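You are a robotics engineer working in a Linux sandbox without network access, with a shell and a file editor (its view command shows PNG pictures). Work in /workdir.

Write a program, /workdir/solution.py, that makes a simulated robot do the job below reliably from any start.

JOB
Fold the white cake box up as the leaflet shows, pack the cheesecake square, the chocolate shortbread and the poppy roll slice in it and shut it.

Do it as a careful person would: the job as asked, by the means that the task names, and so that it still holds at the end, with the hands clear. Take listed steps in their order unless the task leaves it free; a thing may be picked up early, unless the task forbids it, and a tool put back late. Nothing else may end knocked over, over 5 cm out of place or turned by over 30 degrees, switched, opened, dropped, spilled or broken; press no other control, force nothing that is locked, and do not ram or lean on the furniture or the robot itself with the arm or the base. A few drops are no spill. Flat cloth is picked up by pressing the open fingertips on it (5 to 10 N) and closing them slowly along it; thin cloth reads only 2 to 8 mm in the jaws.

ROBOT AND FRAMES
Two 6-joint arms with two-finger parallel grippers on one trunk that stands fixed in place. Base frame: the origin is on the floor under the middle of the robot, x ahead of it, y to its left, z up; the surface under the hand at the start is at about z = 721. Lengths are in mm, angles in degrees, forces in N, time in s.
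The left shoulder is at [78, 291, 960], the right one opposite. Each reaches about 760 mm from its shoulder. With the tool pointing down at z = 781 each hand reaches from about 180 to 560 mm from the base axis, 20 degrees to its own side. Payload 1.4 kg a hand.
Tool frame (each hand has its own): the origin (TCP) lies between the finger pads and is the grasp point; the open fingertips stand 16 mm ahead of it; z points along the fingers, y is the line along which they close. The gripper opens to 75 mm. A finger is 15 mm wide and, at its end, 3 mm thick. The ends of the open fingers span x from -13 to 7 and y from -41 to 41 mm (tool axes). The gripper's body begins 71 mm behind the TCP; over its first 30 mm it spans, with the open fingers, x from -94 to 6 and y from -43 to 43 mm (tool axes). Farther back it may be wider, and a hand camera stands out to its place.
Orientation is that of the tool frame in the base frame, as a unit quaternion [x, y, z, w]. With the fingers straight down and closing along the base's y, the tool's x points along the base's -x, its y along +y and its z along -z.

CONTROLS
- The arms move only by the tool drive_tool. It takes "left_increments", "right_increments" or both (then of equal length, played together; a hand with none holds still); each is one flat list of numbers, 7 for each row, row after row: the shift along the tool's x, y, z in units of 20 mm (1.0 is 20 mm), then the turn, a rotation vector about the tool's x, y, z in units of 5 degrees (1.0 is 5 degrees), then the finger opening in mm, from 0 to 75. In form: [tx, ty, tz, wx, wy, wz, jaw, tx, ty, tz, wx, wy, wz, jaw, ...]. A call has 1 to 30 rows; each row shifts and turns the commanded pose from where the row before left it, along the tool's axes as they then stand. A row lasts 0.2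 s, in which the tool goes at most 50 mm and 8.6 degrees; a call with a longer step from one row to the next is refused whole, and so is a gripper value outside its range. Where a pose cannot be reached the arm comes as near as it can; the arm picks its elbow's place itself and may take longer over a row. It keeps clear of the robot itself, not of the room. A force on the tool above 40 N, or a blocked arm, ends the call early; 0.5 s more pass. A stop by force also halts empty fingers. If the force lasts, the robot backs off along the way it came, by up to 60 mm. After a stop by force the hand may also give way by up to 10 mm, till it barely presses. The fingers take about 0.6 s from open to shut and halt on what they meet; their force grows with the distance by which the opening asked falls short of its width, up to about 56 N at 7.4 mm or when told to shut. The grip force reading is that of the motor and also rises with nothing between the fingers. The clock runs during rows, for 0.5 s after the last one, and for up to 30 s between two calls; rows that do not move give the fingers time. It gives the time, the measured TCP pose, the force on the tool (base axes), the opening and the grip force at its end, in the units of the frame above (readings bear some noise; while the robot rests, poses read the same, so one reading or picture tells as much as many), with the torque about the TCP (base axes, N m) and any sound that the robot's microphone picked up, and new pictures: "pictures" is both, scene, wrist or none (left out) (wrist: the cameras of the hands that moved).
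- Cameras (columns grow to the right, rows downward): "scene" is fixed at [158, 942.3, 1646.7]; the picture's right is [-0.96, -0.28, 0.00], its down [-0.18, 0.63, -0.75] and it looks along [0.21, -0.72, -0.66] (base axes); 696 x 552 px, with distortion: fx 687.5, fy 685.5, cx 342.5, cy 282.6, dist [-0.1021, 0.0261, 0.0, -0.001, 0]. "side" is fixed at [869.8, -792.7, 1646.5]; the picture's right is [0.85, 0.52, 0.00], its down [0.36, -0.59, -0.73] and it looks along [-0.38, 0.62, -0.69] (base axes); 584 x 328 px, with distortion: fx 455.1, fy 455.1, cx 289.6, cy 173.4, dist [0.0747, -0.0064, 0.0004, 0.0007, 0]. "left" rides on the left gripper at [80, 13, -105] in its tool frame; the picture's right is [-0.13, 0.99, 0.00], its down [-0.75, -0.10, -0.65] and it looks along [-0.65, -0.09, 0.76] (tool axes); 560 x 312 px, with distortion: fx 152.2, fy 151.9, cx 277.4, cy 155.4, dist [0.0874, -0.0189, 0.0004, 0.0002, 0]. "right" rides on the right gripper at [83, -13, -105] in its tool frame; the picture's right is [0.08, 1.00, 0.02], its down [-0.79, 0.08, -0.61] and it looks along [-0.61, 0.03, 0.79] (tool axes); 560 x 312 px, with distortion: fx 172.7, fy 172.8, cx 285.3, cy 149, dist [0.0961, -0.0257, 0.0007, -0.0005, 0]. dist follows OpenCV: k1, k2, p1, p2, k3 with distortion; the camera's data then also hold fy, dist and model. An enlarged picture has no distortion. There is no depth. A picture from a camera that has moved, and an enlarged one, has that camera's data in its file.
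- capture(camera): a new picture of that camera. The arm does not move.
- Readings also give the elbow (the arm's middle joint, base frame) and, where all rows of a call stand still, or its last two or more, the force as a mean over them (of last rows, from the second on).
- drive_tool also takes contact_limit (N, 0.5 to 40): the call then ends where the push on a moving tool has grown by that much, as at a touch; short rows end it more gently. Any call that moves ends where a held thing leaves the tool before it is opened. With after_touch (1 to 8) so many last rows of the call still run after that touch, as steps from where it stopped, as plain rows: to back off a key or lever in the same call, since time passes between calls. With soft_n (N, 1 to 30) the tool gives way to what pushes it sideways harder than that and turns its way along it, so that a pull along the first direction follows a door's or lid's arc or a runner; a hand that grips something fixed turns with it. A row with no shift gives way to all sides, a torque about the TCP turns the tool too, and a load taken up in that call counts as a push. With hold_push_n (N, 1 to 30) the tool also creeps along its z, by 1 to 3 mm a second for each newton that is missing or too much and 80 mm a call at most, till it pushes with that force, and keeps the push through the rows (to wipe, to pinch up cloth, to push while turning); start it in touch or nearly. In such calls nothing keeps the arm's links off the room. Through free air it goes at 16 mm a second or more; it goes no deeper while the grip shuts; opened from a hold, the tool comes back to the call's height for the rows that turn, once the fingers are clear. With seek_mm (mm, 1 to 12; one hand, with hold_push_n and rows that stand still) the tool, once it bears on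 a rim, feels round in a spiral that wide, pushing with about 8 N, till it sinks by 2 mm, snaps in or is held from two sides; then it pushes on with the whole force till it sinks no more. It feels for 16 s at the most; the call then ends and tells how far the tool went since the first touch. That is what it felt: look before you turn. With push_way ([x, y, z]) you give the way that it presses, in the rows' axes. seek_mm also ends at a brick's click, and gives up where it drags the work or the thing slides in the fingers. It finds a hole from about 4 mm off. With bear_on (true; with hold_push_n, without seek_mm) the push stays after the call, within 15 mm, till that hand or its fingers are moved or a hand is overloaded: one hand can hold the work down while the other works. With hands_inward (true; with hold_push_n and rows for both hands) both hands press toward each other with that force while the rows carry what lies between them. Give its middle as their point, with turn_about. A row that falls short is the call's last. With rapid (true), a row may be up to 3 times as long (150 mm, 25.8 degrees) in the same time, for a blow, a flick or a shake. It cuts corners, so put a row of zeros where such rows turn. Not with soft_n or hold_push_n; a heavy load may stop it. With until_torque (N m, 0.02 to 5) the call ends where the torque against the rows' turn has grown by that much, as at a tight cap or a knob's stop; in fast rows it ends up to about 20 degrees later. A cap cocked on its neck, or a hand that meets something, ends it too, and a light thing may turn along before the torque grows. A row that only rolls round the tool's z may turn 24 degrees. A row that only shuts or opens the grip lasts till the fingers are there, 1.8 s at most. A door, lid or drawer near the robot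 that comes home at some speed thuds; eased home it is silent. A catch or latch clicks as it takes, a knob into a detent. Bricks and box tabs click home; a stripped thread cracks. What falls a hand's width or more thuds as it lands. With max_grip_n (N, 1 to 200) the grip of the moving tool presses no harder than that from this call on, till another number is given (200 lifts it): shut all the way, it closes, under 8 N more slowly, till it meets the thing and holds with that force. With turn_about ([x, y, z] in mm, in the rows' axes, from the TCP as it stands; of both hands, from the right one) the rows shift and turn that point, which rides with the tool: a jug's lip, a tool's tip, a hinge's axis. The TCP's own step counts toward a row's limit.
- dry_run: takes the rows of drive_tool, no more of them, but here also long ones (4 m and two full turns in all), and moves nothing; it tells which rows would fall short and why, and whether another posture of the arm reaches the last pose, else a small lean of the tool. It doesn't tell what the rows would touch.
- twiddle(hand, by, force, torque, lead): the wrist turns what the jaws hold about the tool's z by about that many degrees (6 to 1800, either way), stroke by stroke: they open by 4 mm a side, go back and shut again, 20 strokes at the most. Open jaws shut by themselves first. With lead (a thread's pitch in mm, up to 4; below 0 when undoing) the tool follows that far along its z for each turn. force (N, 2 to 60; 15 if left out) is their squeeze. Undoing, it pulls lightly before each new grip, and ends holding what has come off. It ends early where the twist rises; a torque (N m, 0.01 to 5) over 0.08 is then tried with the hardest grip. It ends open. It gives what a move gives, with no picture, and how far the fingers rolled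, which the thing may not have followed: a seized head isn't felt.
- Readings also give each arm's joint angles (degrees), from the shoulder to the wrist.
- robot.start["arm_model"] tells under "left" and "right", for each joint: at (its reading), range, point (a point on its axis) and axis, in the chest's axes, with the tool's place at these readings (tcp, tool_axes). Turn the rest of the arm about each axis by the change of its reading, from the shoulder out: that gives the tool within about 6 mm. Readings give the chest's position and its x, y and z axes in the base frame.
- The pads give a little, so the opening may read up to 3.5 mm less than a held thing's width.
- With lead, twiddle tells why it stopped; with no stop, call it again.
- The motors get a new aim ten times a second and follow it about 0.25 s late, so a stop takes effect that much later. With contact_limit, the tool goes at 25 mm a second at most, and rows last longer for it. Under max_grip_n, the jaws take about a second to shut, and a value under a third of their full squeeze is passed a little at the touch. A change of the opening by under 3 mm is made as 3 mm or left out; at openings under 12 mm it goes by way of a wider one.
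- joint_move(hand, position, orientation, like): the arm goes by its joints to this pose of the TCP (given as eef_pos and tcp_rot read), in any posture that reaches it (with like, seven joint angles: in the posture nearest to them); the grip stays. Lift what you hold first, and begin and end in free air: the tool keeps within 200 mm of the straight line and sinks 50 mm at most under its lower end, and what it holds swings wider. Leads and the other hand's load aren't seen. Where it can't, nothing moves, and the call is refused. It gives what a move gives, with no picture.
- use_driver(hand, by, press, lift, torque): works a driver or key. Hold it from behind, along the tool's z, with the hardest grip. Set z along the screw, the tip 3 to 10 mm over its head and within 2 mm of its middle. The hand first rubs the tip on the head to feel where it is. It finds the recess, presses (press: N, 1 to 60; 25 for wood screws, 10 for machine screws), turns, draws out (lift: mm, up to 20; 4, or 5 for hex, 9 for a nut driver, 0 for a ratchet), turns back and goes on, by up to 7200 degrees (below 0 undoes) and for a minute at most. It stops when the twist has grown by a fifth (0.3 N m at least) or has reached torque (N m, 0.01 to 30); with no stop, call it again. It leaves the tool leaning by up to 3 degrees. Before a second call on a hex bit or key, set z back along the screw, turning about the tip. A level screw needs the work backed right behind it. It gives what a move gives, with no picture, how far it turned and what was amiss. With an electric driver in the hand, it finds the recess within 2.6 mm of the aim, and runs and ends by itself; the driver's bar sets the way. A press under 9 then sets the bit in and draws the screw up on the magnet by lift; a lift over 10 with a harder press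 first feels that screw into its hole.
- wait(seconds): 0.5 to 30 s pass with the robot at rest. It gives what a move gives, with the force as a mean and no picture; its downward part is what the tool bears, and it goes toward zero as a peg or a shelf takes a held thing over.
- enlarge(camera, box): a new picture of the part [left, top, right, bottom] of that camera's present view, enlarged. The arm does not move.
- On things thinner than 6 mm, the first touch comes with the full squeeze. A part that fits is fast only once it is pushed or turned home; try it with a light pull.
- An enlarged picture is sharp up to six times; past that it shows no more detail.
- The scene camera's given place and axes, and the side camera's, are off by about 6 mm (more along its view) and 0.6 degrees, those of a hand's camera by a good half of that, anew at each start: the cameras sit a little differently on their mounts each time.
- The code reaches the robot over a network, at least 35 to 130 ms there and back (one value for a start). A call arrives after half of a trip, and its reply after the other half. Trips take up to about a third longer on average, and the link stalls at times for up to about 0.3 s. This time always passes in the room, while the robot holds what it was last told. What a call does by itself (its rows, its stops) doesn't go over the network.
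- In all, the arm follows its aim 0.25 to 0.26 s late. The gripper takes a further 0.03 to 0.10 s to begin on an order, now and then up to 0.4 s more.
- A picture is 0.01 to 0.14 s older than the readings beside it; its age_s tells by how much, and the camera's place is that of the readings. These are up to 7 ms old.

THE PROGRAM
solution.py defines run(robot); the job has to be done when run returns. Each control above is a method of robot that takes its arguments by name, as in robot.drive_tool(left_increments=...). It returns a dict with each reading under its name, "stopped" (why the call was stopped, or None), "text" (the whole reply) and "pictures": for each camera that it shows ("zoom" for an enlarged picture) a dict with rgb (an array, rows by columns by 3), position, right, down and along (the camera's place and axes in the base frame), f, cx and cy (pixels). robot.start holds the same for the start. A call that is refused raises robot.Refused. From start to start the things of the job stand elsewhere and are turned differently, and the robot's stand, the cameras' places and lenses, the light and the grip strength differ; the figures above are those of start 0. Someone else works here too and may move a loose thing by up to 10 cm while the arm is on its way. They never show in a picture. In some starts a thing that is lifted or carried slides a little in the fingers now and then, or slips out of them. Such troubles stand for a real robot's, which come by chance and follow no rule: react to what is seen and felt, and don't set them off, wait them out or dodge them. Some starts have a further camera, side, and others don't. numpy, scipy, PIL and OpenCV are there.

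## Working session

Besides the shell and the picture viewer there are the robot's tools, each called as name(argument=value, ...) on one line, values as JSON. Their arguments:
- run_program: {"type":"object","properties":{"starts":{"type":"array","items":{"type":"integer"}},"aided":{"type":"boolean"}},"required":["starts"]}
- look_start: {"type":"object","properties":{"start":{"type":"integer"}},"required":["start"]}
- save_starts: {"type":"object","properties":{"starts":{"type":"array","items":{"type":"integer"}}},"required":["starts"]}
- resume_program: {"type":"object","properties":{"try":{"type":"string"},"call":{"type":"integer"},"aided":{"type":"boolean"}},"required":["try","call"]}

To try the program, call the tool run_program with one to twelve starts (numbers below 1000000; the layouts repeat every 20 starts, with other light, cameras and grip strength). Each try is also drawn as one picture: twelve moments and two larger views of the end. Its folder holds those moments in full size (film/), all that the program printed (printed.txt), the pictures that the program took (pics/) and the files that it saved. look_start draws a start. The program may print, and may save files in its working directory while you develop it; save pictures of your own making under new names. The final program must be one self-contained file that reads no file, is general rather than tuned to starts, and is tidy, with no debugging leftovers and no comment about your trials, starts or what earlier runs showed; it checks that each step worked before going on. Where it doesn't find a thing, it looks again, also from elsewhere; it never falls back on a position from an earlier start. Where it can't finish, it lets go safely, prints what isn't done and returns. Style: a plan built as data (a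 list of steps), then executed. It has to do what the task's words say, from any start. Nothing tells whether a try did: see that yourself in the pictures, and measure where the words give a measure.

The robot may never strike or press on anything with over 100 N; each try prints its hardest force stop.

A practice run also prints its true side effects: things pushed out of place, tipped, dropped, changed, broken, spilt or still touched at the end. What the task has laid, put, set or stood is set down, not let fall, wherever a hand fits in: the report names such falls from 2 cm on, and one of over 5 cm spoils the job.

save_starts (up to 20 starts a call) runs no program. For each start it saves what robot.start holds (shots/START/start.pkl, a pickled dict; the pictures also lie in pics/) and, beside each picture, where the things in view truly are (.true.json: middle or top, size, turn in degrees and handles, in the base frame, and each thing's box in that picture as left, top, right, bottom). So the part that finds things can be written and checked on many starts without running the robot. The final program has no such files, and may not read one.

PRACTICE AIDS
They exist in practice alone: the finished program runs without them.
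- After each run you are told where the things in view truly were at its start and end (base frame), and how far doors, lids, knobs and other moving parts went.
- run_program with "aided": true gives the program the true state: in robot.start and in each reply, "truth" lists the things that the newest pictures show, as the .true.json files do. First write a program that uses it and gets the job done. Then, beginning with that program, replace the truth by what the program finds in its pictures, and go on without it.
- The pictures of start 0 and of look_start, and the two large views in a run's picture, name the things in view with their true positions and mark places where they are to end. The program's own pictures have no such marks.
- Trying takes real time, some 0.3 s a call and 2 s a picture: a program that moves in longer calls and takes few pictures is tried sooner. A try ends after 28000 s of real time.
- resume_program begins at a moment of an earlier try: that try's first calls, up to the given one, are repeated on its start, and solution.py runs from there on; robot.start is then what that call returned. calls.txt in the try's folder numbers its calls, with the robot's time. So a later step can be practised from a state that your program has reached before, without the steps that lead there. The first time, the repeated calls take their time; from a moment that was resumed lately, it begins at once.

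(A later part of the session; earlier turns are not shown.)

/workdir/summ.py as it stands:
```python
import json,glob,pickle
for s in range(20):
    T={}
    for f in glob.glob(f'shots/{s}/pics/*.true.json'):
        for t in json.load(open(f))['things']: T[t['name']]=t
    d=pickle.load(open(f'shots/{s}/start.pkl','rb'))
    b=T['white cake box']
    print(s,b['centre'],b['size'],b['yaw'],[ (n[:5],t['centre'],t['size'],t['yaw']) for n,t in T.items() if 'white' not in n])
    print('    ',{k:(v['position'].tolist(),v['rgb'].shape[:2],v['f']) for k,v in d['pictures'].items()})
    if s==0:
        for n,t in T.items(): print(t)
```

```bash
cd /workdir && cat exp/vis0.py; cat cal2.py
```

```text
HALF=0.8
def _panels():
    P={}
    def sym(h): return [(u,v) for u,v in h]+[(-u,v) for u,v in h[::-1]]
    P['base']=(None,None,None,sym([(86,-89.6),(86,89.6)]))
    P['fw']=('base',(0,89.6),(1,0),sym([(86.8,89.6),(86.8,141.7)]))
    P['wt']=('fw',(0,141.7),(1,0),sym([(83.7,141.7),(83.7,146.4)]))
    P['iw']=('wt',(0,146.4),(1,0),sym([(83.6,146.4),(80.8,196.6),(66,196.6),(64,198.6),(31.5,198.6),(29.5,196.6)]))
    P['bw']=('base',(0,-89.6),(-1,0),sym([(86,-141.6),(86,-89.6)]))
    P['lid']=('bw',(0,-141.6),(-1,0),sym([(82.7,-313.6),(82.7,-141.6)]))
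    P['fl']=('lid',(0,-313.6),(-1,0),sym([(66.7,-358.6),(78.5,-313.6)]))
    for n,g in (('L',1),('R',-1)):
        m=lambda h:[(g*u,v) for u,v in h][::g]
        P['s'+n]=('base',(86*g,0),(0,-g),m([(86,-87.1),(138,-87.1),(138,87.2),(86,87.2)]))
        P['fe'+n]=('s'+n,(0,87.2),(1,0),m([(88,87.2),(136.5,87.2),(136.5,127),(126.7,146.6),(88,146.6)]))
        P['be'+n]=('s'+n,(0,-87.1),(-1,0),m([(88,-144),(126.7,-144),(136.5,-124.4),(136.5,-87.1),(88,-87.1)]))
        P['w'+n]=('lid',(82.6*g,0),(0,-g),m([(82.6,-309),(127.5,-292),(127.5,-196),(119,-178),(110,-164.5),(100.5,-154.5),(91.5,-148.5),(82.6,-146.8)]))
    return P
PANELS=_panels()
def outline(step=6):
    pts=[];nrm=[]
    polys=[np.float32(p[3]) for p in PANELS.values()]
    for poly in polys:
        for a,c in zip(poly,np.roll(poly,-1,0)):
            L=np.linalg.norm(c-a); t=(c-a)/L; n=np.array([t[1],-t[0]]); k=int(L/step)
            for i in range(k):
                p=a+t*L*(i+.5)/k
                if all(cv2.pointPolygonTest(o,tuple(map(float,p+3*n)),False)<0 for o in polys): pts.append([*p,HALF]);nrm.append([*n,0])
    return np.array(pts),np.array(nrm)
class View:
    def __init__(s,P):
        s.rgb=P['rgb']; s.T=pose(P['position'],Rot.from_matrix(np.array([P['right'],P['down'],P['along']]).T).as_matrix())
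        s.f=np.array([P['f'],P.get('fy',P['f'])]); s.c=np.array([P['cx'],P['cy']]); s.d=np.array(P.get('dist',np.zeros(5)),float)
        s.img=cv2.GaussianBlur(s.rgb.astype(np.float32),(0,0),0.7)
    def project(s,X,T=None):
        T=s.T if T is None else T
        q=(X-T[:3,3])@T[:3,:3]; z=np.maximum(q[:,2],1); x=q[:,0]/z; y=q[:,1]/z; r2=x*x+y*y; k=s.d
        ok=(q[:,2]>15)&(r2<3.2); r2=np.minimum(r2,3.2)
        g=1+k[0]*r2+k[1]*r2*r2
        p=np.c_[x*g+2*k[2]*x*y+k[3]*(r2+2*x*x),y*g+k[2]*(r2+2*y*y)+2*k[3]*x*y]*s.f+s.c
        h,w=s.rgb.shape[:2]
        return p,ok&(p[:,0]>3)&(p[:,1]>3)&(p[:,0]<w-4)&(p[:,1]<h-4)
    def sample(s,p):
        return cv2.remap(s.img,p[...,0].astype(np.float32),p[...,1].astype(np.float32),cv2.INTER_LINEAR,borderMode=cv2.BORDER_REPLICATE)
def twist(x,c):
    R=Rot.from_rotvec(np.radians(x[3:])).as_matrix(); return pose(c-R@c+x[:3],R)
def fitcam(V,B,c,T0=None):
    """correction of camera pose (about point c) so that flat blank at B fits"""
    T0=V.T if T0 is None else T0
    P,N=outline(4); X=P@B[:3,:3].T+B[:3,3]; Tn=np.cross([0,0,1],N)@B[:3,:3].T; Nn=N@B[:3,:3].T
    x=np.zeros(6); sig=np.array([6,6,6,4,4,4.])
    for rng,sc in ((30,12),(24,8),(16,5),(10,3),(6,1.5),(4,.8),(3,.5),(3,.5)):
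        T=twist(x,c)@T0; p,ok=V.project(X,T); t=V.project(X+Tn,T)[0]-p; t/=np.linalg.norm(t,axis=1)[:,None]+1e-9; n=np.c_[t[:,1],-t[:,0]]
        n*=np.sign(((V.project(X+Nn,T)[0]-p)*n).sum(1))[:,None]
        o=np.arange(-rng-3,rng+3.1,.5); I=V.sample(p[:,None]+o[None,:,None]*n[:,None])
        F=I[...,0]*1.0; G=F[:,:-4]-F[:,4:]; G=G[:,4:-4]; oo=o[6:-6]
        ins=I[:,:-12]; out=I[:,12:]
        good=(ins.min(2)>90)&(ins.max(2)<1.5*ins.min(2))&(out.mean(2)>60)&(out[...,2]/(out[...,0]+1)>1.08*ins[...,2]/(ins[...,0]+1))
        S=np.minimum(G,25)*good*np.exp(-.5*(oo/rng)**2); S[:,1:-1]*=(G[:,1:-1]>=G[:,2:])&(G[:,1:-1]>=G[:,:-2]); S[:,[0,-1]]=0
        j=np.clip(S.argmax(1),1,len(oo)-2); i=np.arange(len(j)); ok&=S.max(1)>6
        a,b_,c_=G[i,j-1],G[i,j],G[i,j+1]; d=oo[j]+.25*(a-c_)/np.minimum(a-2*b_+c_,-1e-3)
        tg=(p+d[:,None]*n)[ok]; n=n[ok]
        if ok.sum()<20: return None
        f=lambda x:((V.project(X[ok],twist(x,c)@T0)[0]-tg)*n).sum(1)
        for it in range(4):
            r=f(x); J=np.array([(f(x+e*1e-3)-r)/1e-3 for e in np.eye(6)]).T
            w=1/(1+(r/sc)**2)**2/sc**2; H=J.T@(J*w[:,None])+np.diag(1/sig**2)
            x=x-np.linalg.solve(H,J.T@(w*r)+x/sig**2)
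    return x,H,(abs(r)<1).sum(),np.median(abs(r)),twist(x,c)@T0
import sys
exec(open('exp/lib0.py').read()+open('exp/vis0.py').read())
np.set_printoptions(precision=2)
def adj(R,p,c):
    A=np.zeros((6,6)); A[:3,:3]=R; A[3:,3:]=R; A[:3,3:]=-skew(c-p)@R*np.pi/180; return A
for d in ('007_start0','007_start12'):
  S,rec=pickle.load(open(f'runs/{d}/d.pkl','rb')); B=boxT(S); out=pickle.load(open(f'runs/{d}/cal.pkl','rb'))
  for h in HANDS:
    K=Kin(S,h); rows=[]
    for q,cmd,M,Tc,T,x,H in out[h][:29]:
        _,J=K.fk(q,True); A=K.lastA; P=K.lastP; J=J.copy(); J[:3]*=np.pi/180; c=M[:3,3]
        ms=[(1,(P[1]+P[2])/2,1.3),(2,(P[2]+P[3])/2,0.9),(3,(P[3]+P[4])/2,.46),(4,P[5],.35),(5,(M@[-40,0,-90,1])[:3],.6)]
        tau=np.array([sum(m*np.cross(p-P[i],[0,0,-9.81e-3])@A[i] for k,p,m in ms if k>=i) for i in range(6)])
        dq=K.ik(cmd,q)[0]-q
        blocks={'cam':(adj(M[:3,:3],Tc[:3,3],c),[3,3,3,.4,.4,.4]),'off':(J,[2]*6),'box':(adj(np.eye(3),B[:3,3],c),[.5,.5,.5,.02,.02,.3]),
          'base':(adj(np.eye(3),P[0],c),[3,3,3,.5,.5,.5]),'grav':(J*tau,[.2,.2,.2,1,1,1]),'back':(J*np.tanh(dq*400),[.3]*6),'gsign':(J*np.tanh(tau*10),[.3]*6),'scale':(J*(q-K.q0),[1]*6),
          'len':(np.r_[np.c_[unit(P[2]-P[1]),unit(P[3]-P[2])],np.zeros((3,2))],[2,2]),
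          'harm':(np.c_[J*np.sin(q),J*np.cos(q)],[1]*12),'harm2':(np.c_[J*np.sin(2*q),J*np.cos(2*q)],[.5]*12)}
        C=np.linalg.inv(H)+np.diag([.2,.2,.2,.05,.05,.05])**2
        rows.append((blocks,x,np.linalg.cholesky(np.linalg.inv(C)).T))
    for use in ('','base','grav','back','gsign','scale','len','harm','harm2','grav back gsign','scale grav back gsign','harm grav back gsign','base grav back gsign scale len harm harm2'):
        names=['cam','off','box']+use.split()
        sig=np.hstack([rows[0][0][n][1] for n in names]); As=[np.hstack([b[n][0] for n in names]) for b,_,_ in rows]
        def sol(idx):
            A=np.vstack([rows[i][2]@As[i] for i in idx]); y=np.hstack([rows[i][2]@rows[i][1] for i in idx])
            return np.linalg.solve(A.T@A+np.diag(1/sig**2),A.T@y)
        n=len(rows); E=np.array([rows[i][1]-As[i]@sol([j for j in range(n) if j!=i]) for i in range(n)])
        chi=np.mean([np.sum((rows[i][2]@E[i])**2) for i in range(n)])/6
        print(d[4:],h,use.ljust(24),'%.1f'%chi,np.sqrt((E**2).mean(0)))
        if use=='scale grav back gsign':
            p=sol(range(n)); keep={nm:p[6*i:6*i+6] for i,nm in enumerate(names)}
    print(keep)
```

View /workdir/runs/003_start6/leaf.png

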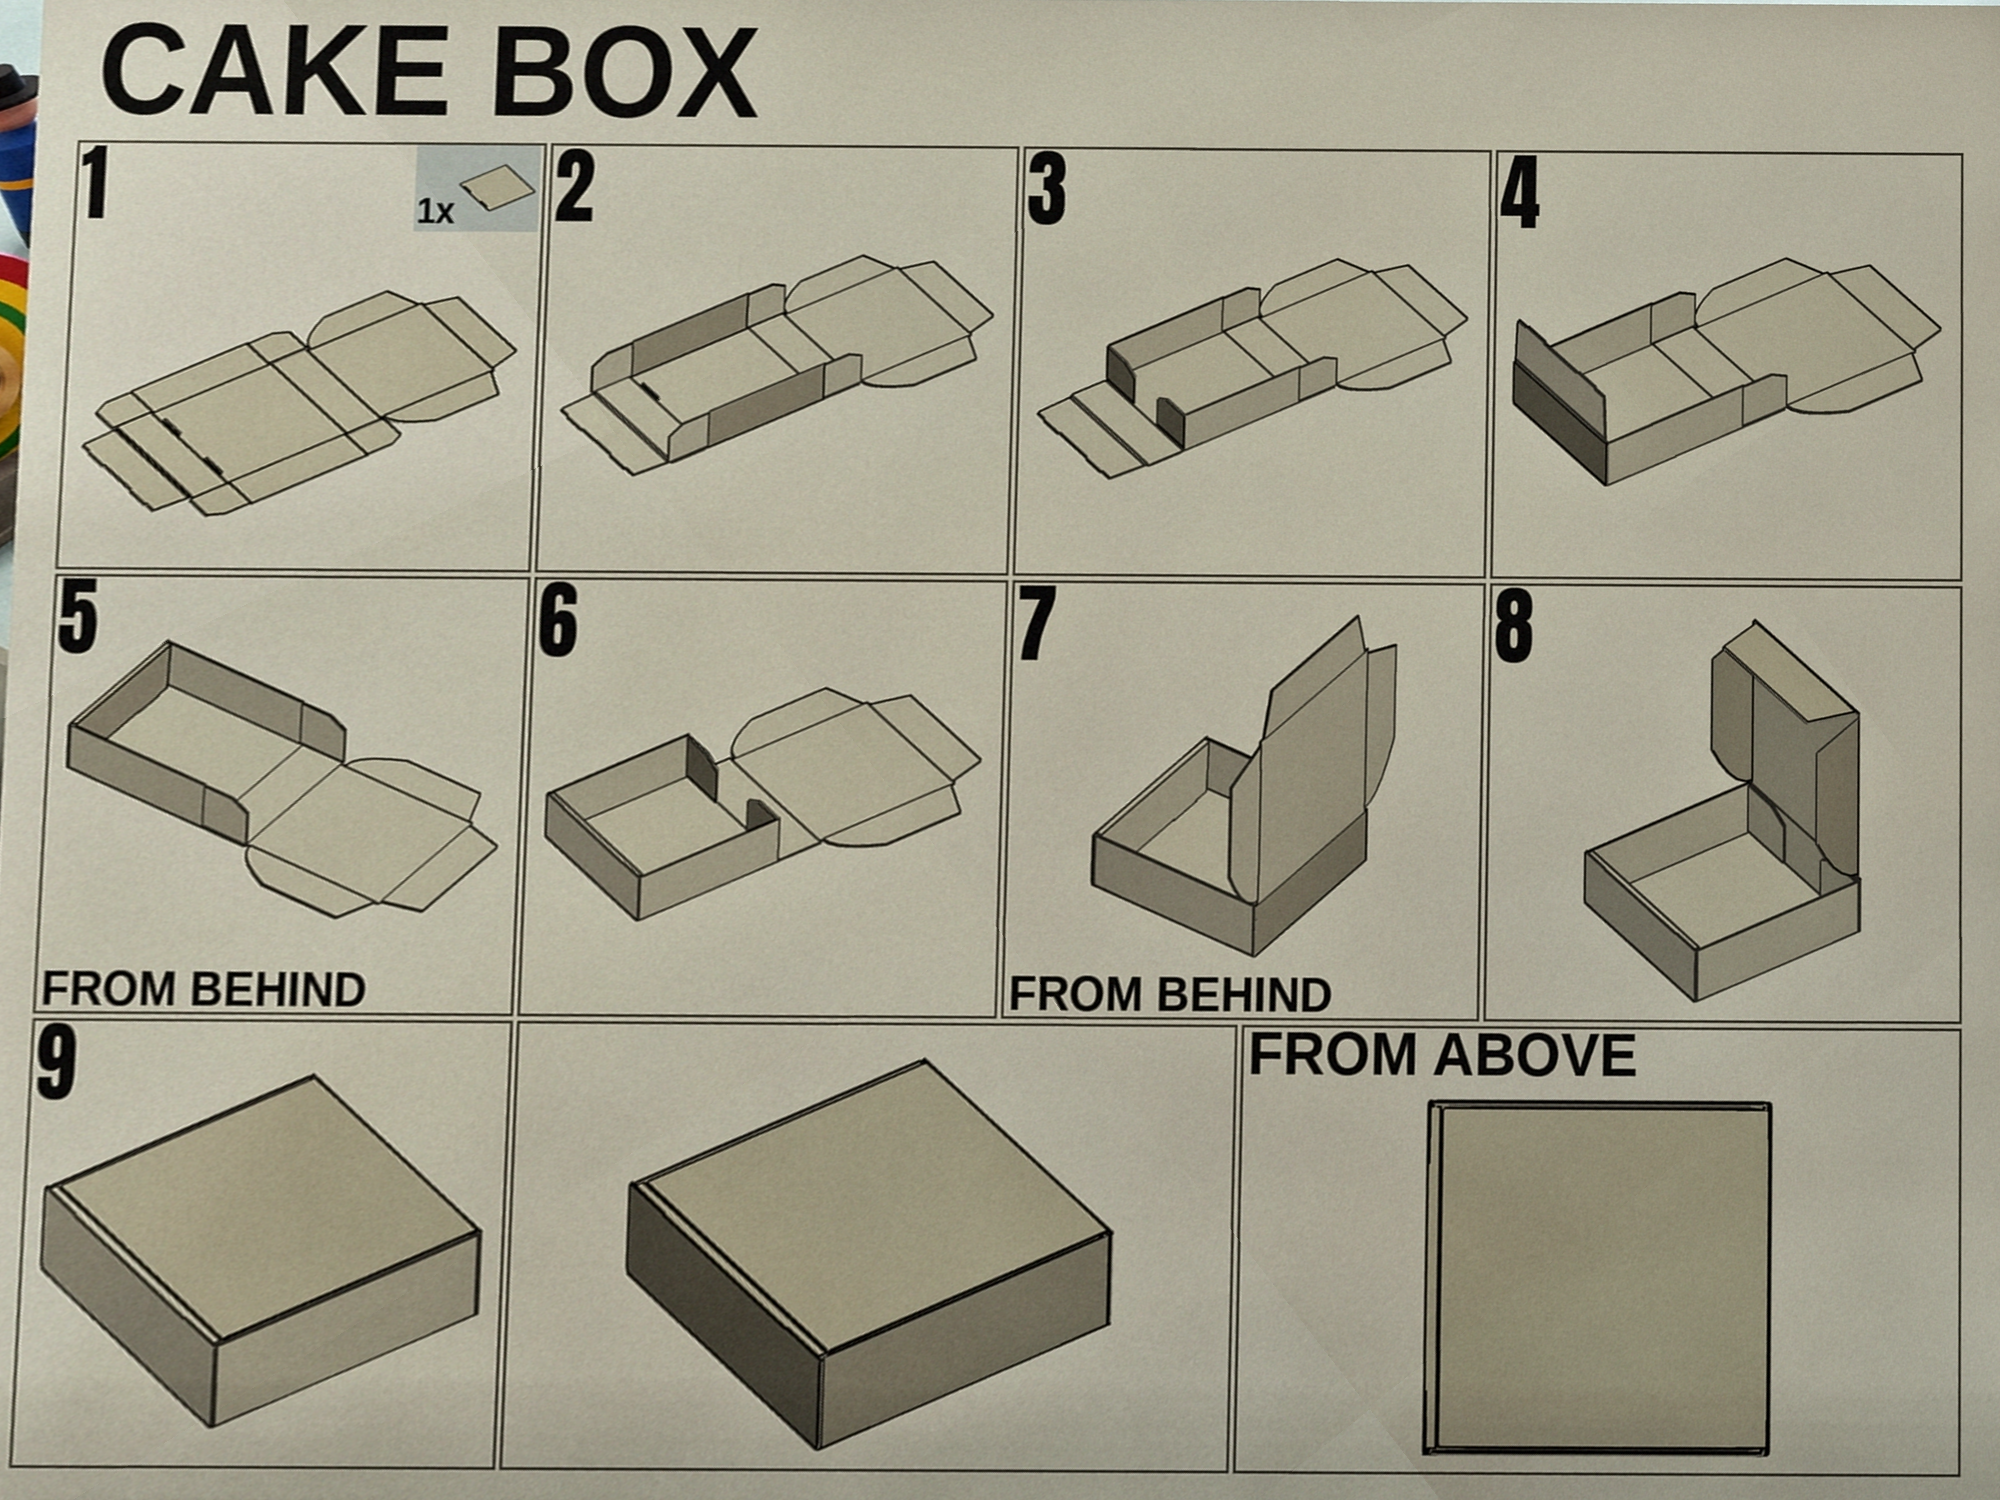

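View /workdir/pics/layouts.png

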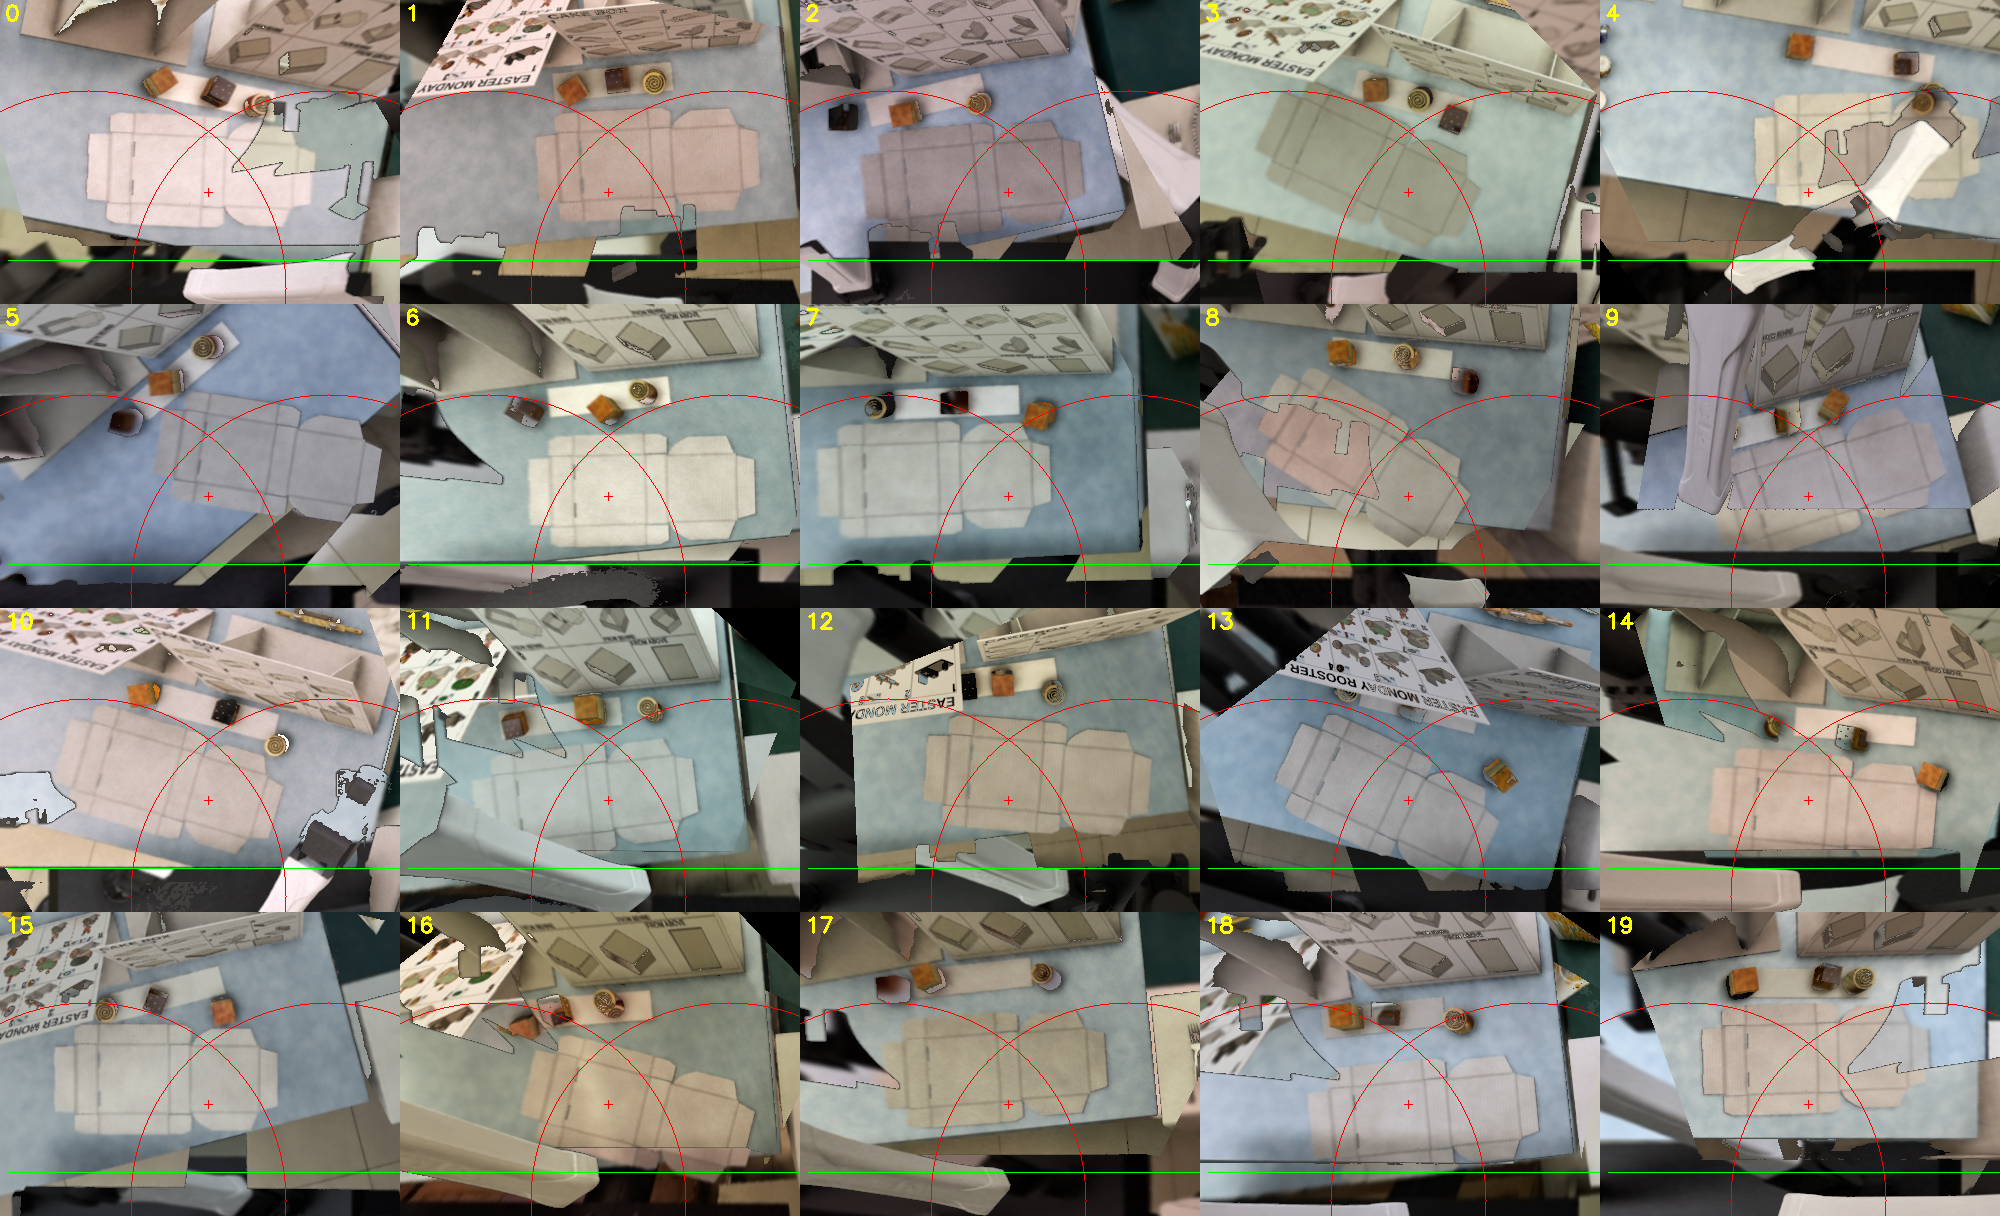

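View /workdir/start0/pics/000_scene.png

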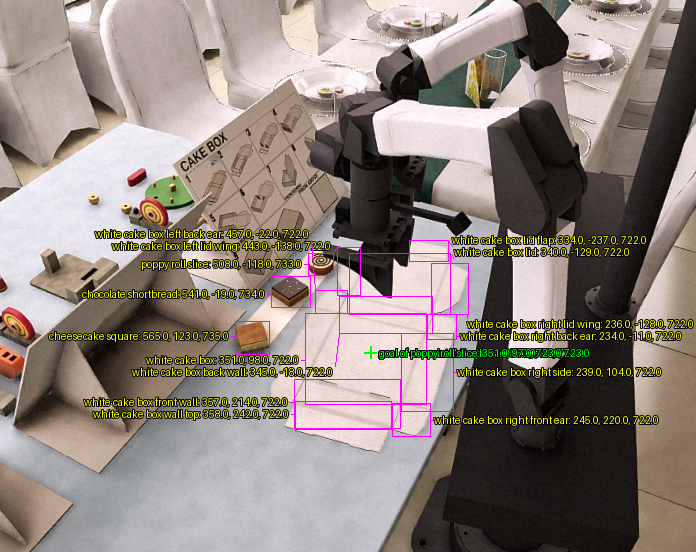

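```bash
cd /workdir && ls runs; ls runs/012_start12 runs/012_start12/*; cat runs/012_start12/log.txt; cat shots/12/pics/000_scene.true.json | head -150; python3 summ.py
```

```text
002_start0
003_start6
004_start12
005_start6
006_start1
007_start0
007_start12
008_start12
009_start12
010_start12
011_start12
012_start12
runs/012_start12/calls.txt
runs/012_start12/film.png
runs/012_start12/log.txt
runs/012_start12/printed.txt
runs/012_start12/solution.py

runs/012_start12:
calls.txt
film
film.png
log.txt
pics
printed.txt
solution.py

runs/012_start12/film:
00_0s.png
01_5s.png
02_5s.png
03_12s.png
04_12s.png
05_12s.png
06_12s.png
07_22s.png
08_22s.png
09_28s.png
10_28s.png
11_32s.png

runs/012_start12/pics:
000_left.json
000_left.png
000_right.json
000_right.png
000_scene.json
000_scene.png
000_side.json
000_side.png
009_scene.json
009_scene.png
010_zoom.json
010_zoom.png
020_zoom.json
020_zoom.png
021_left.json
021_left.png
023_zoom.json
023_zoom.png
024_left.json
024_left.png
026_zoom.json
026_zoom.png
   shot box[345,65,722] y-4 t0 
  t26 l:[137.0 22.2 -1.0] e[1.0 2.2 0.5] F[0.1 0.5 1.5] w20 box[345,65,722] y-4 t0  
  t28 l:[121.0 20.8 -1.9] e[-7.0 0.8 -0.4] F[8.5 -2.5 0.9] w21 box[345,65,722] y-4 t0  
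  t30 l:[118.8 21.2 10.5] e[-2.2 1.2 -14.0] F[11.9 -1.8 -2.2] w21 box[344,66,722] y-3 t0 sL=13  
   shot box[344,66,722] y-3 t0 sL=13 
  t31 l:[86.7 23.9 30.3] e[-15.3 3.9 -13.3] F[1.4 -0.8 -0.7] w20 box[344,66,722] y-3 t0  
   shot box[344,66,722] y-3 t0 
to 60
  t32 l:[143.2 15.7 51.7] e[-1.8 -4.3 1.2] F[-12.4 5.7 0.0] w20 box[344,66,722] y-3 t0  
   shot box[344,66,722] y-3 t0 
to 75
{"time_s": 0.0, "things": [{"name": "white cake box", "centre": [369.0, 17.0, 722.0], "size": [172.0, 179.0, 2.0], "yaw": 175.0, "tilt": 0, "foot_top_z": [721.0, 723.0], "box": [364, 264, 513, 387]}, {"name": "cheesecake square", "centre": [599.0, 23.0, 734.0], "size": [51.0, 51.0, 23.0], "yaw": -178.0, "tilt": 0, "foot_top_z": [723.0, 746.0], "box": [370, 418, 420, 472]}, {"name": "white cake box inside", "top": [369.0, 16.0, 723.0], "size": [146.0, 146.0], "yaw": 175.0}, {"name": "chocolate shortbread", "centre": [590.0, 114.0, 732.0], "size": [56.0, 56.0, 19.0], "yaw": -84.0, "tilt": 0, "foot_top_z": [723.0, 742.0], "box": [439, 437, 476, 487]}, {"name": "poppy roll slice", "centre": [575.0, -102.0, 732.0], "size": [52.0, 52.0, 19.0], "yaw": -52.0, "tilt": 3, "foot_top_z": [720.0, 744.0], "box": [296, 380, 334, 418]}, {"name": "white cake box front wall", "centre": [379.0, 132.0, 722.0], "moves": "turns", "axis": [1.0, -0.08, 0.0], "pivot": [377.0, 106.0, 722.0], "now": -0.0, "shut_open": [90.0, 0.0], "box": [477, 302, 546, 401]}, {"name": "white cake box wall top", "centre": [381.0, 161.0, 722.0], "moves": "turns", "axis": [1.0, -0.08, 0.0], "pivot": [381.0, 158.0, 722.0], "now": -0.0, "shut_open": [90.0, 0.0], "box": [513, 315, 548, 400]}, {"name": "white cake box lid", "centre": [350.0, -210.0, 722.0], "moves": "turns", "axis": [-1.0, 0.08, 0.0], "pivot": [357.0, -124.0, 722.0], "now":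 0.0, "shut_open": [90.0, 0.0], "box": [240, 223, 380, 325]}, {"name": "white cake box inner wall", "centre": [384.0, 188.0, 722.0], "handles": [[385.0, 206.0, 722.0]], "moves": "turns", "axis": [1.0, -0.08, 0.0], "pivot": [382.0, 163.0, 722.0], "now": -0.0, "shut_open": [90.0, 0.0], "box": [516, 316, 580, 412]}, {"name": "white cake box back wall", "centre": [359.0, -98.0, 722.0], "moves": "turns", "axis": [-1.0, 0.08, 0.0], "pivot": [362.0, -72.0, 722.0], "now": -0.0, "shut_open": [90.0, 0.0], "box": [332, 254, 409, 339]}, {"name": "white cake box right front ear", "centre": [268.0, 142.0, 722.0], "handles": [[274.0, 165.0, 722.0]], "moves": "turns", "axis": [1.0, -0.08, 0.0], "pivot": [264.0, 113.0, 722.0], "now": -0.0, "shut_open": [90.0, 0.0], "box": [512, 281, 555, 315]}, {"name": "white cake box left lid wing", "centre": [452.0, -222.0, 722.0], "handles": [[468.0, -236.0, 722.0]], "moves": "turns", "axis": [-0.08, -1.0, 0.0], "pivot": [432.0, -217.0, 722.0], "now": 0.0, "shut_open": [90.0, 0.0], "box": [236, 287, 331, 333]}, {"name": "white cake box right lid wing", "centre": [247.0, -205.0, 722.0], "handles": [[230.0, -216.0, 722.0]], "moves": "turns", "axis": [0.08, 1.0, 0.0], "pivot": [268.0, -203.0, 722.0], "now": 0.0, "shut_open": [90.0, 0.0], "box": [295, 213, 379, 255]}, {"name": "white cake box left front ear", "centre": [490.0, 124.0, 722.0], "handles": [[482.0, 147.0, 722.0]], "moves": "turns", "axis": [1.0, -0.08, 0.0], "pivot": [489.0, 94.0, 722.0], "now": -0.0, "shut_open": [90.0, 0.0], "box": [463, 385, 516, 425]}, {"name": "white cake box left back ear", "centre": [471.0, -107.0, 722.0], "handles": [[458.0, -127.0, 722.0]], "moves": "turns", "axis": [-1.0, 0.08, 0.0], "pivot": [474.0, -79.0, 722.0], "now": 0.0, "shut_open": [90.0, 0.0], "box": [318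, 326, 365, 364]}, {"name": "white cake box right back ear", "centre": [248.0, -88.0, 722.0], "handles": [[251.0, -110.0, 722.0]], "moves": "turns", "axis": [-1.0, 0.08, 0.0], "pivot": [250.0, -60.0, 722.0], "now": 0.0, "shut_open": [90.0, 0.0], "box": [380, 239, 422, 264]}]}0 [351.0, 98.0, 722.0] [172.0, 179.0, 2.0] 177.0 [('chees', [565.0, 123.0, 735.0], [51.0, 51.0, 22.0], -146.0), ('choco', [541.0, -19.0, 734.0], [54.0, 54.0, 22.0], 62.0), ('poppy', [508.0, -118.0, 733.0], [53.0, 53.0, 20.0], -67.0)]
     {'scene': ([158.0, 942.3, 1646.7], (552, 696), 687.5), 'right': ([237.2, -106.9, 1038.2], (312, 560), 172.7), 'left': ([217.2, 162.5, 1073.4], (312, 560), 152.2), 'side': ([869.8, -792.7, 1646.5], (328, 584), 455.1)}
{'name': 'white cake box', 'centre': [351.0, 98.0, 722.0], 'size': [172.0, 179.0, 2.0], 'yaw': 177.0, 'tilt': 0, 'foot_top_z': [721.0, 723.0], 'box': [208, 48, 304, 139]}
{'name': 'cheesecake square', 'centre': [565.0, 123.0, 735.0], 'size': [51.0, 51.0, 22.0], 'yaw': -146.0, 'tilt': 0, 'foot_top_z': [723.0, 746.0], 'box': [278, 158, 301, 178]}
{'name': 'white cake box inside', 'top': [351.0, 97.0, 723.0], 'size': [146.0, 146.0], 'yaw': 177.0}
{'name': 'chocolate shortbread', 'centre': [541.0, -19.0, 734.0], 'size': [54.0, 54.0, 22.0], 'yaw': 62.0, 'tilt': 0, 'foot_top_z': [723.0, 745.0], 'box': [242, 161, 254, 178]}
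{'name': 'poppy roll slice', 'centre': [508.0, -118.0, 733.0], 'size': [53.0, 53.0, 20.0], 'yaw': -67.0, 'tilt': 0, 'foot_top_z': [723.0, 743.0], 'box': [201, 159, 218, 173]}
{'name': 'white cake box lid', 'centre': [340.0, -129.0, 722.0], 'moves': 'turns', 'axis': [-1.0, 0.05, 0.0], 'pivot': [344.0, -43.0, 722.0], 'now': 0.0, 'shut_open': [90.0, 0.0], 'box': [106, 71, 220, 148]}
{'name': 'white cake box back wall', 'centre': [345.0, -18.0, 722.0], 'moves': 'turns', 'axis': [-1.0, 0.05, 0.0], 'pivot': [347.0, 9.0, 722.0], 'now': -0.0, 'shut_open': [90.0, 0.0], 'box': [183, 67, 239, 141]}
{'name': 'white cake box right lid wing', 'centre': [236.0, -128.0, 722.0], 'handles': [[219.0, -139.0, 722.0]], 'moves': 'turns', 'axis': [0.05, 1.0, 0.0], 'pivot': [257.0, -126.0, 722.0], 'now': 0.0, 'shut_open': [90.0, 0.0], 'box': [94, 49, 183, 88]}
{'name': 'white cake box right back ear', 'centre': [234.0, -11.0, 722.0], 'handles': [[237.0, -33.0, 722.0]], 'moves': 'turns', 'axis': [-1.0, 0.05, 0.0], 'pivot': [234.0, 17.0, 722.0], 'now': 0.0, 'shut_open': [90.0, 0.0], 'box': [168, 33, 209, 72]}
{'name': 'white cake box left lid wing', 'centre': [443.0, -138.0, 722.0], 'handles': [[458.0, -152.0, 722.0]], 'moves': 'turns', 'axis': [-0.05, -1.0, 0.0], 'pivot': [422.0, -134.0, 722.0], 'now': 0.0, 'shut_open': [90.0, 0.0], 'box': [164, 140, 219, 159]}
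{'name': 'white cake box lid flap', 'centre': [334.0, -237.0, 722.0], 'handles': [[333.0, -252.0, 722.0]], 'moves': 'turns', 'axis': [-1.0, 0.05, 0.0], 'pivot': [335.0, -215.0, 722.0], 'now': 0.0, 'shut_open': [90.0, 0.0], 'box': [94, 89, 160, 146]}
{'name': 'white cake box right side', 'centre': [239.0, 104.0, 722.0], 'moves': 'turns', 'axis': [0.05, 1.0, 0.0], 'pivot': [265.0, 102.0, 722.0], 'now': 0.0, 'shut_open': [90.0, 0.0], 'box': [194, 7, 298, 68]}
{'name': 'white cake box left back ear', 'centre': [457.0, -22.0, 722.0], 'handles': [[445.0, -43.0, 722.0]], 'moves': 'turns', 'axis': [-1.0, 0.05, 0.0], 'pivot': [459.0, 5.0, 722.0], 'now': 0.0, 'shut_open': [90.0, 0.0], 'box': [221, 139, 245, 153]}
{'name': 'white cake box front wall', 'centre': [357.0, 214.0, 722.0], 'moves': 'turns', 'axis': [1.0, -0.05, 0.0], 'pivot': [356.0, 187.0, 722.0], 'now': -0.0, 'shut_open': [90.0, 0.0], 'box': [298, 42, 329, 130]}
{'name': 'white cake box right front ear', 'centre': [245.0, 220.0, 722.0], 'handles': [[251.0, 242.0, 722.0]], 'moves': 'turns', 'axis': [1.0, -0.05, 0.0], 'pivot': [243.0, 191.0, 722.0], 'now': -0.0, 'shut_open': [90.0, 0.0], 'box': [295, 3, 334, 48]}
{'name': 'white cake box wall top', 'centre': [358.0, 242.0, 722.0], 'moves': 'turns', 'axis': [1.0, -0.05, 0.0], 'pivot': [358.0, 239.0, 722.0], 'now': -0.0, 'shut_open': [90.0, 0.0], 'box': [324, 43, 331, 126]}
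1 [369.0, -15.0, 712.0] [172.0, 179.0, 2.0] -176.0 [('chees', [559.0, 89.0, 725.0], [55.0, 55.0, 24.0], -57.0), ('choco', [583.0, -20.0, 723.0], [56.0, 56.0, 20.0], -81.0), ('poppy', [581.0, -111.0, 723.0], [57.0, 57.0, 21.0], -71.0)]
     {'scene': ([867.2, -182.3, 1543.7], (552, 696), 540.5), 'right': ([289.8, -157.0, 1028.2], (312, 560), 182.6), 'left': ([268.6, 188.2, 1066.8], (312, 560), 168.5), 'side': ([297.1, -574.5, 1543.6], (328, 584), 338.1)}
2 [308.0, 171.0, 714.0] [172.0, 179.0, 2.0] -174.0 [('chees', [480.0, 250.0, 727.0], [55.0, 55.0, 25.0], 11.0), ('choco', [465.0, 411.0, 722.0], [56.0, 56.0, 19.0], 90.0), ('poppy', [507.0, 70.0, 725.0], [52.0, 52.0, 20.0], -1.0)]
     {'scene': ([649.2, -391.5, 1505.6], (552, 696), 567.0), 'right': ([188.3, -19.3, 1076.8], (312, 560), 138.1), 'left': ([268.1, 371.0, 1031.4], (312, 560), 152.5), 'side': ([96.2, 100.2, 1709.1], (328, 584), 392.7)}
3 [406.0, 162.0, 727.0] [172.0, 179.0, 2.0] 155.0 [('chees', [568.0, 65.0, 739.0], [52.0, 52.0, 22.0], -177.0), ('choco', [495.0, -126.0, 739.0], [55.0, 55.0, 21.0], -112.0), ('poppy', [546.0, -44.0, 739.0], [58.0, 58.0, 21.0], 101.0), ('folde', [494.0, -584.0, 838.0], [190.0, 73.0, 144.0], 118.0), ('fork', [109.0, -486.0, 773.0], [198.0, 25.0, 13.0], -15.0), ('tall ', [583.0, -618.0, 834.0], [61.0, 61.0, 135.0], -173.0)]
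     {'scene': ([834.3, -411.2, 1605.2], (552, 696), 529.0), 'right': ([264.5, -507.5, 1044.2], (312, 560), 177.3), 'left': ([247.2, 219.8, 1046.3], (312, 560), 137.5), 'side': ([230.8, 719.6, 1910.5], (328, 584), 433.0)}
4 [399.0, -67.0, 725.0] [172.0, 179.0, 2.0] -179.0 [('chees', [650.0, 23.0, 735.0], [53.0, 53.0, 22.0], 171.0), ('choco', [607.0, -240.0, 736.0], [50.0, 50.0, 19.0], 90.0), ('poppy', [529.0, -297.0, 737.0], [56.0, 56.0, 22.0], 88.0)]
     {'scene': ([51.7, 780.0, 2168.3], (552, 696), 701.3), 'right': ([239.3, -239.7, 1117.7], (312, 560), 129.4), 'left': ([181.2, 60.5, 1085.1], (312, 560), 162.7), 'side': ([777.2, -536.0, 1578.1], (328, 584), 338.9)}
5 [418.0, -66.0, 721.0] [172.0, 179.0, 2.0] 171.0 [('chees', [598.0, 92.0, 734.0], [56.0, 56.0, 24.0], -85.0), ('choco', [497.0, 199.0, 730.0], [50.0, 50.0, 21.0], 73.0), ('poppy', [683.0, -8.0, 733.0], [59.0, 59.0, 22.0], -28.0), ('leafl', [559.0, 371.0, 853.0], [420.0, 193.0, 265.0], 130.0)]
     {'scene': ([754.2, -787.4, 1401.0], (552, 696), 599.9), 'right': ([228.2, -120.4, 1092.0], (312, 560), 142.7), 'left': ([272.5, 189.9, 1059.5], (312, 560), 180.2), 'side': ([494.2, -1387.4, 1936.9], (328, 584), 446.1)}
6 [329.0, -12.0, 727.0] [172.0, 179.0, 2.0] -179.0 [('chees', [522.0, -16.0, 739.0], [48.0, 48.0, 22.0], 129.0), ('choco', [519.0, 185.0, 737.0], [52.0, 52.0, 21.0], -122.0), ('poppy', [567.0, -105.0, 739.0], [51.0, 51.0, 21.0], -83.0)]
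     {'scene': ([213.5, -783.9, 1352.9], (552, 696), 580.9), 'right': ([217.6, -138.0, 1105.5], (312, 560), 217.2), 'left': ([236.5, 108.9, 1064.2], (312, 560), 138.0), 'side': ([85.1, -1404.4, 1754.0], (328, 584), 441.7)}
7 [356.0, 236.0, 721.0] [172.0, 179.0, 2.0] -178.0 [('chees', [510.0, -99.0, 732.0], [53.0, 53.0, 24.0], 75.0), ('choco', [543.0, 101.0, 733.0], [51.0, 51.0, 21.0], -89.0), ('poppy', [534.0, 275.0, 733.0], [54.0, 54.0, 23.0], 113.0)]
     {'scene': ([684.2, -495.0, 1434.4], (552, 696), 545.0), 'right': ([187.4, -39.4, 1061.6], (312, 560), 170.8), 'left': ([300.0, 323.0, 1033.2], (312, 560), 155.7), 'side': ([-692.8, -1190.4, 2207.1], (328, 584), 441.7)}
8 [427.0, 169.0, 712.0] [172.0, 179.0, 2.0] 149.0 [('chees', [642.0, 137.0, 725.0], [49.0, 49.0, 23.0], -83.0), ('choco', [577.0, -158.0, 722.0], [52.0, 52.0, 21.0], 84.0), ('poppy', [635.0, -17.0, 723.0], [55.0, 55.0, 20.0], -151.0)]
     {'scene': ([186.6, -489.3, 1539.2], (552, 696), 599.1), 'right': ([178.6, -92.9, 1114.3], (312, 560), 152.7), 'left': ([263.9, 208.4, 1054.8], (312, 560), 173.1), 'side': ([865.7, 470.8, 1539.1], (328, 584), 361.7)}
9 [313.0, 30.0, 724.0] [172.0, 179.0, 2.0] -163.0 [('chees', [511.0, -46.0, 736.0], [50.0, 50.0, 22.0], -121.0), ('choco', [483.0, 66.0, 736.0], [54.0, 54.0, 21.0], -83.0), ('poppy', [454.0, 216.0, 736.0], [55.0, 55.0, 22.0], -22.0)]
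     {'scene': ([-247.4, 318.5, 1377.9], (552, 696), 673.9), 'right': ([233.3, -115.9, 1044.3], (312, 560), 165.3), 'left': ([199.1, 195.4, 1111.7], (312, 560), 135.0), 'side': ([143.8, -996.2, 1580.0], (328, 584), 437.3)}
10 [365.0, 168.0, 718.0] [172.0, 179.0, 2.0] 164.0 [('chees', [557.0, 148.0, 729.0], [53.0, 53.0, 22.0], -171.0), ('choco', [514.0, -57.0, 730.0], [50.0, 50.0, 21.0], -109.0), ('poppy', [434.0, -184.0, 729.0], [52.0, 52.0, 21.0], -1.0), ('folde', [464.0, -571.0, 832.0], [185.0, 71.0, 150.0], 45.0), ('tall ', [528.0, -611.0, 825.0], [61.0, 61.0, 135.0], 165.0)]
     {'scene': ([663.7, -771.1, 1864.7], (552, 696), 680.7), 'right': ([267.4, -497.7, 1036.3], (312, 560), 177.3), 'left': ([261.3, 191.0, 1036.5], (312, 560), 154.6), 'side': ([-169.1, 904.1, 2172.4], (328, 584), 441.7)}
11 [291.0, 139.0, 721.0] [172.0, 179.0, 2.0] -172.0 [('chees', [519.0, 40.0, 734.0], [56.0, 56.0, 24.0], -83.0), ('choco', [495.0, 227.0, 733.0], [49.0, 49.0, 21.0], 104.0), ('poppy', [523.0, -107.0, 731.0], [51.0, 51.0, 22.0], -107.0)]
     {'scene': ([125.9, -611.6, 1405.7], (552, 696), 599.0), 'right': ([246.9, -63.6, 1038.2], (312, 560), 158.4), 'left': ([226.6, 242.3, 1043.3], (312, 560), 159.3), 'side': ([966.0, -133.7, 1405.7], (328, 584), 347.9)}
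12 [369.0, 17.0, 722.0] [172.0, 179.0, 2.0] 175.0 [('chees', [599.0, 23.0, 734.0], [51.0, 51.0, 23.0], -178.0), ('choco', [590.0, 114.0, 732.0], [56.0, 56.0, 19.0], -84.0), ('poppy', [575.0, -102.0, 732.0], [52.0, 52.0, 19.0], -52.0)]
     {'scene': ([989.6, 113.3, 1483.9], (552, 696), 631.3), 'right': ([268.8, -185.4, 1043.1], (312, 560), 154.9), 'left': ([283.2, 137.7, 1040.3], (312, 560), 175.3), 'side': ([100.6, -604.8, 1469.6], (328, 584), 381.0)}
13 [345.0, 120.0, 721.0] [172.0, 179.0, 2.0] 155.0 [('chees', [375.0, -227.0, 733.0], [49.0, 49.0, 25.0], -51.0), ('choco', [541.0, -11.0, 733.0], [49.0, 49.0, 21.0], -112.0), ('poppy', [590.0, 154.0, 731.0], [56.0, 56.0, 22.0], -14.0)]
     {'scene': ([910.1, 396.4, 1429.9], (552, 696), 598.6), 'right': ([221.6, -153.6, 1088.9], (312, 560), 180.7), 'left': ([246.3, 219.7, 1072.5], (312, 560), 169.4), 'side': ([-395.1, -1058.8, 1886.4], (328, 584), 441.7)}
14 [285.0, 33.0, 718.0] [172.0, 179.0, 2.0] 175.0 [('chees', [354.0, -326.0, 729.0], [51.0, 51.0, 22.0], 157.0), ('choco', [449.0, -127.0, 729.0], [54.0, 54.0, 20.0], 170.0), ('poppy', [483.0, 89.0, 727.0], [57.0, 57.0, 20.0], -56.0)]
     {'scene': ([102.8, -800.4, 1387.0], (552, 696), 663.4), 'right': ([241.6, -241.8, 1095.0], (312, 560), 156.9), 'left': ([186.0, 61.8, 1094.9], (312, 560), 213.1), 'side': ([195.6, 560.1, 1467.1], (328, 584), 437.3)}
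15 [363.0, 201.0, 714.0] [172.0, 179.0, 2.0] -180.0 [('chees', [538.0, -24.0, 725.0], [52.0, 52.0, 23.0], 103.0), ('choco', [562.0, 144.0, 725.0], [49.0, 49.0, 19.0], 160.0), ('poppy', [539.0, 266.0, 725.0], [53.0, 53.0, 20.0], 116.0)]
     {'scene': ([1102.1, -71.8, 1864.1], (552, 696), 673.9), 'right': ([190.2, -60.2, 1085.4], (312, 560), 165.3), 'left': ([204.2, 276.5, 1091.2], (312, 560), 164.4), 'side': ([127.8, -1035.6, 2015.0], (328, 584), 441.7)}
16 [301.0, -9.0, 721.0] [172.0, 179.0, 2.0] 166.0 [('chees', [494.0, 203.0, 732.0], [52.0, 52.0, 22.0], -166.0), ('choco', [518.0, 101.0, 731.0], [55.0, 55.0, 19.0], -164.0), ('poppy', [534.0, -28.0, 732.0], [56.0, 56.0, 20.0], -141.0)]
     {'scene': ([60.8, -734.5, 1355.4], (552, 696), 632.0), 'right': ([237.3, -112.8, 1037.5], (312, 560), 174.4), 'left': ([236.6, 233.2, 1073.1], (312, 560), 180.3), 'side': ([985.2, -333.3, 1355.3], (328, 584), 386.7)}
17 [394.0, 118.0, 723.0] [172.0, 179.0, 2.0] -176.0 [('chees', [617.0, 191.0, 736.0], [50.0, 50.0, 23.0], 112.0), ('choco', [591.0, 285.0, 733.0], [54.0, 54.0, 20.0], 96.0), ('poppy', [621.0, -96.0, 733.0], [54.0, 54.0, 22.0], 0.0)]
     {'scene': ([66.2, -912.9, 1544.8], (552, 696), 687.5), 'right': ([192.8, -37.9, 1078.6], (312, 560), 168.2), 'left': ([271.2, 308.7, 1038.8], (312, 560), 176.4), 'side': ([-193.7, -1625.4, 2029.2], (328, 584), 446.1)}
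18 [264.0, 30.0, 728.0] [172.0, 179.0, 2.0] -174.0 [('chees', [507.0, 130.0, 741.0], [53.0, 53.0, 24.0], -83.0), ('choco', [518.0, 38.0, 738.0], [50.0, 50.0, 19.0], -92.0), ('poppy', [504.0, -137.0, 738.0], [58.0, 58.0, 22.0], -94.0)]
     {'scene': ([221.2, -738.9, 1388.3], (552, 696), 569.3), 'right': ([236.1, -103.2, 1072.1], (312, 560), 177.2), 'left': ([229.3, 138.6, 1099.4], (312, 560), 172.4), 'side': ([1184.0, -541.9, 1555.6], (328, 584), 437.3)}
19 [411.0, 53.0, 728.0] [172.0, 179.0, 2.0] -178.0 [('chees', [595.0, 160.0, 739.0], [56.0, 56.0, 22.0], -83.0), ('choco', [609.0, -47.0, 739.0], [49.0, 49.0, 20.0], -102.0), ('poppy', [599.0, -126.0, 740.0], [56.0, 56.0, 21.0], -172.0)]
     {'scene': ([181.4, 660.9, 1336.0], (552, 696), 635.8), 'right': ([278.1, -174.1, 1044.7], (312, 560), 196.3), 'left': ([219.9, 135.6, 1075.4], (312, 560), 175.5), 'side': ([-54.4, -975.3, 1512.8], (328, 584), 433.0)}
```

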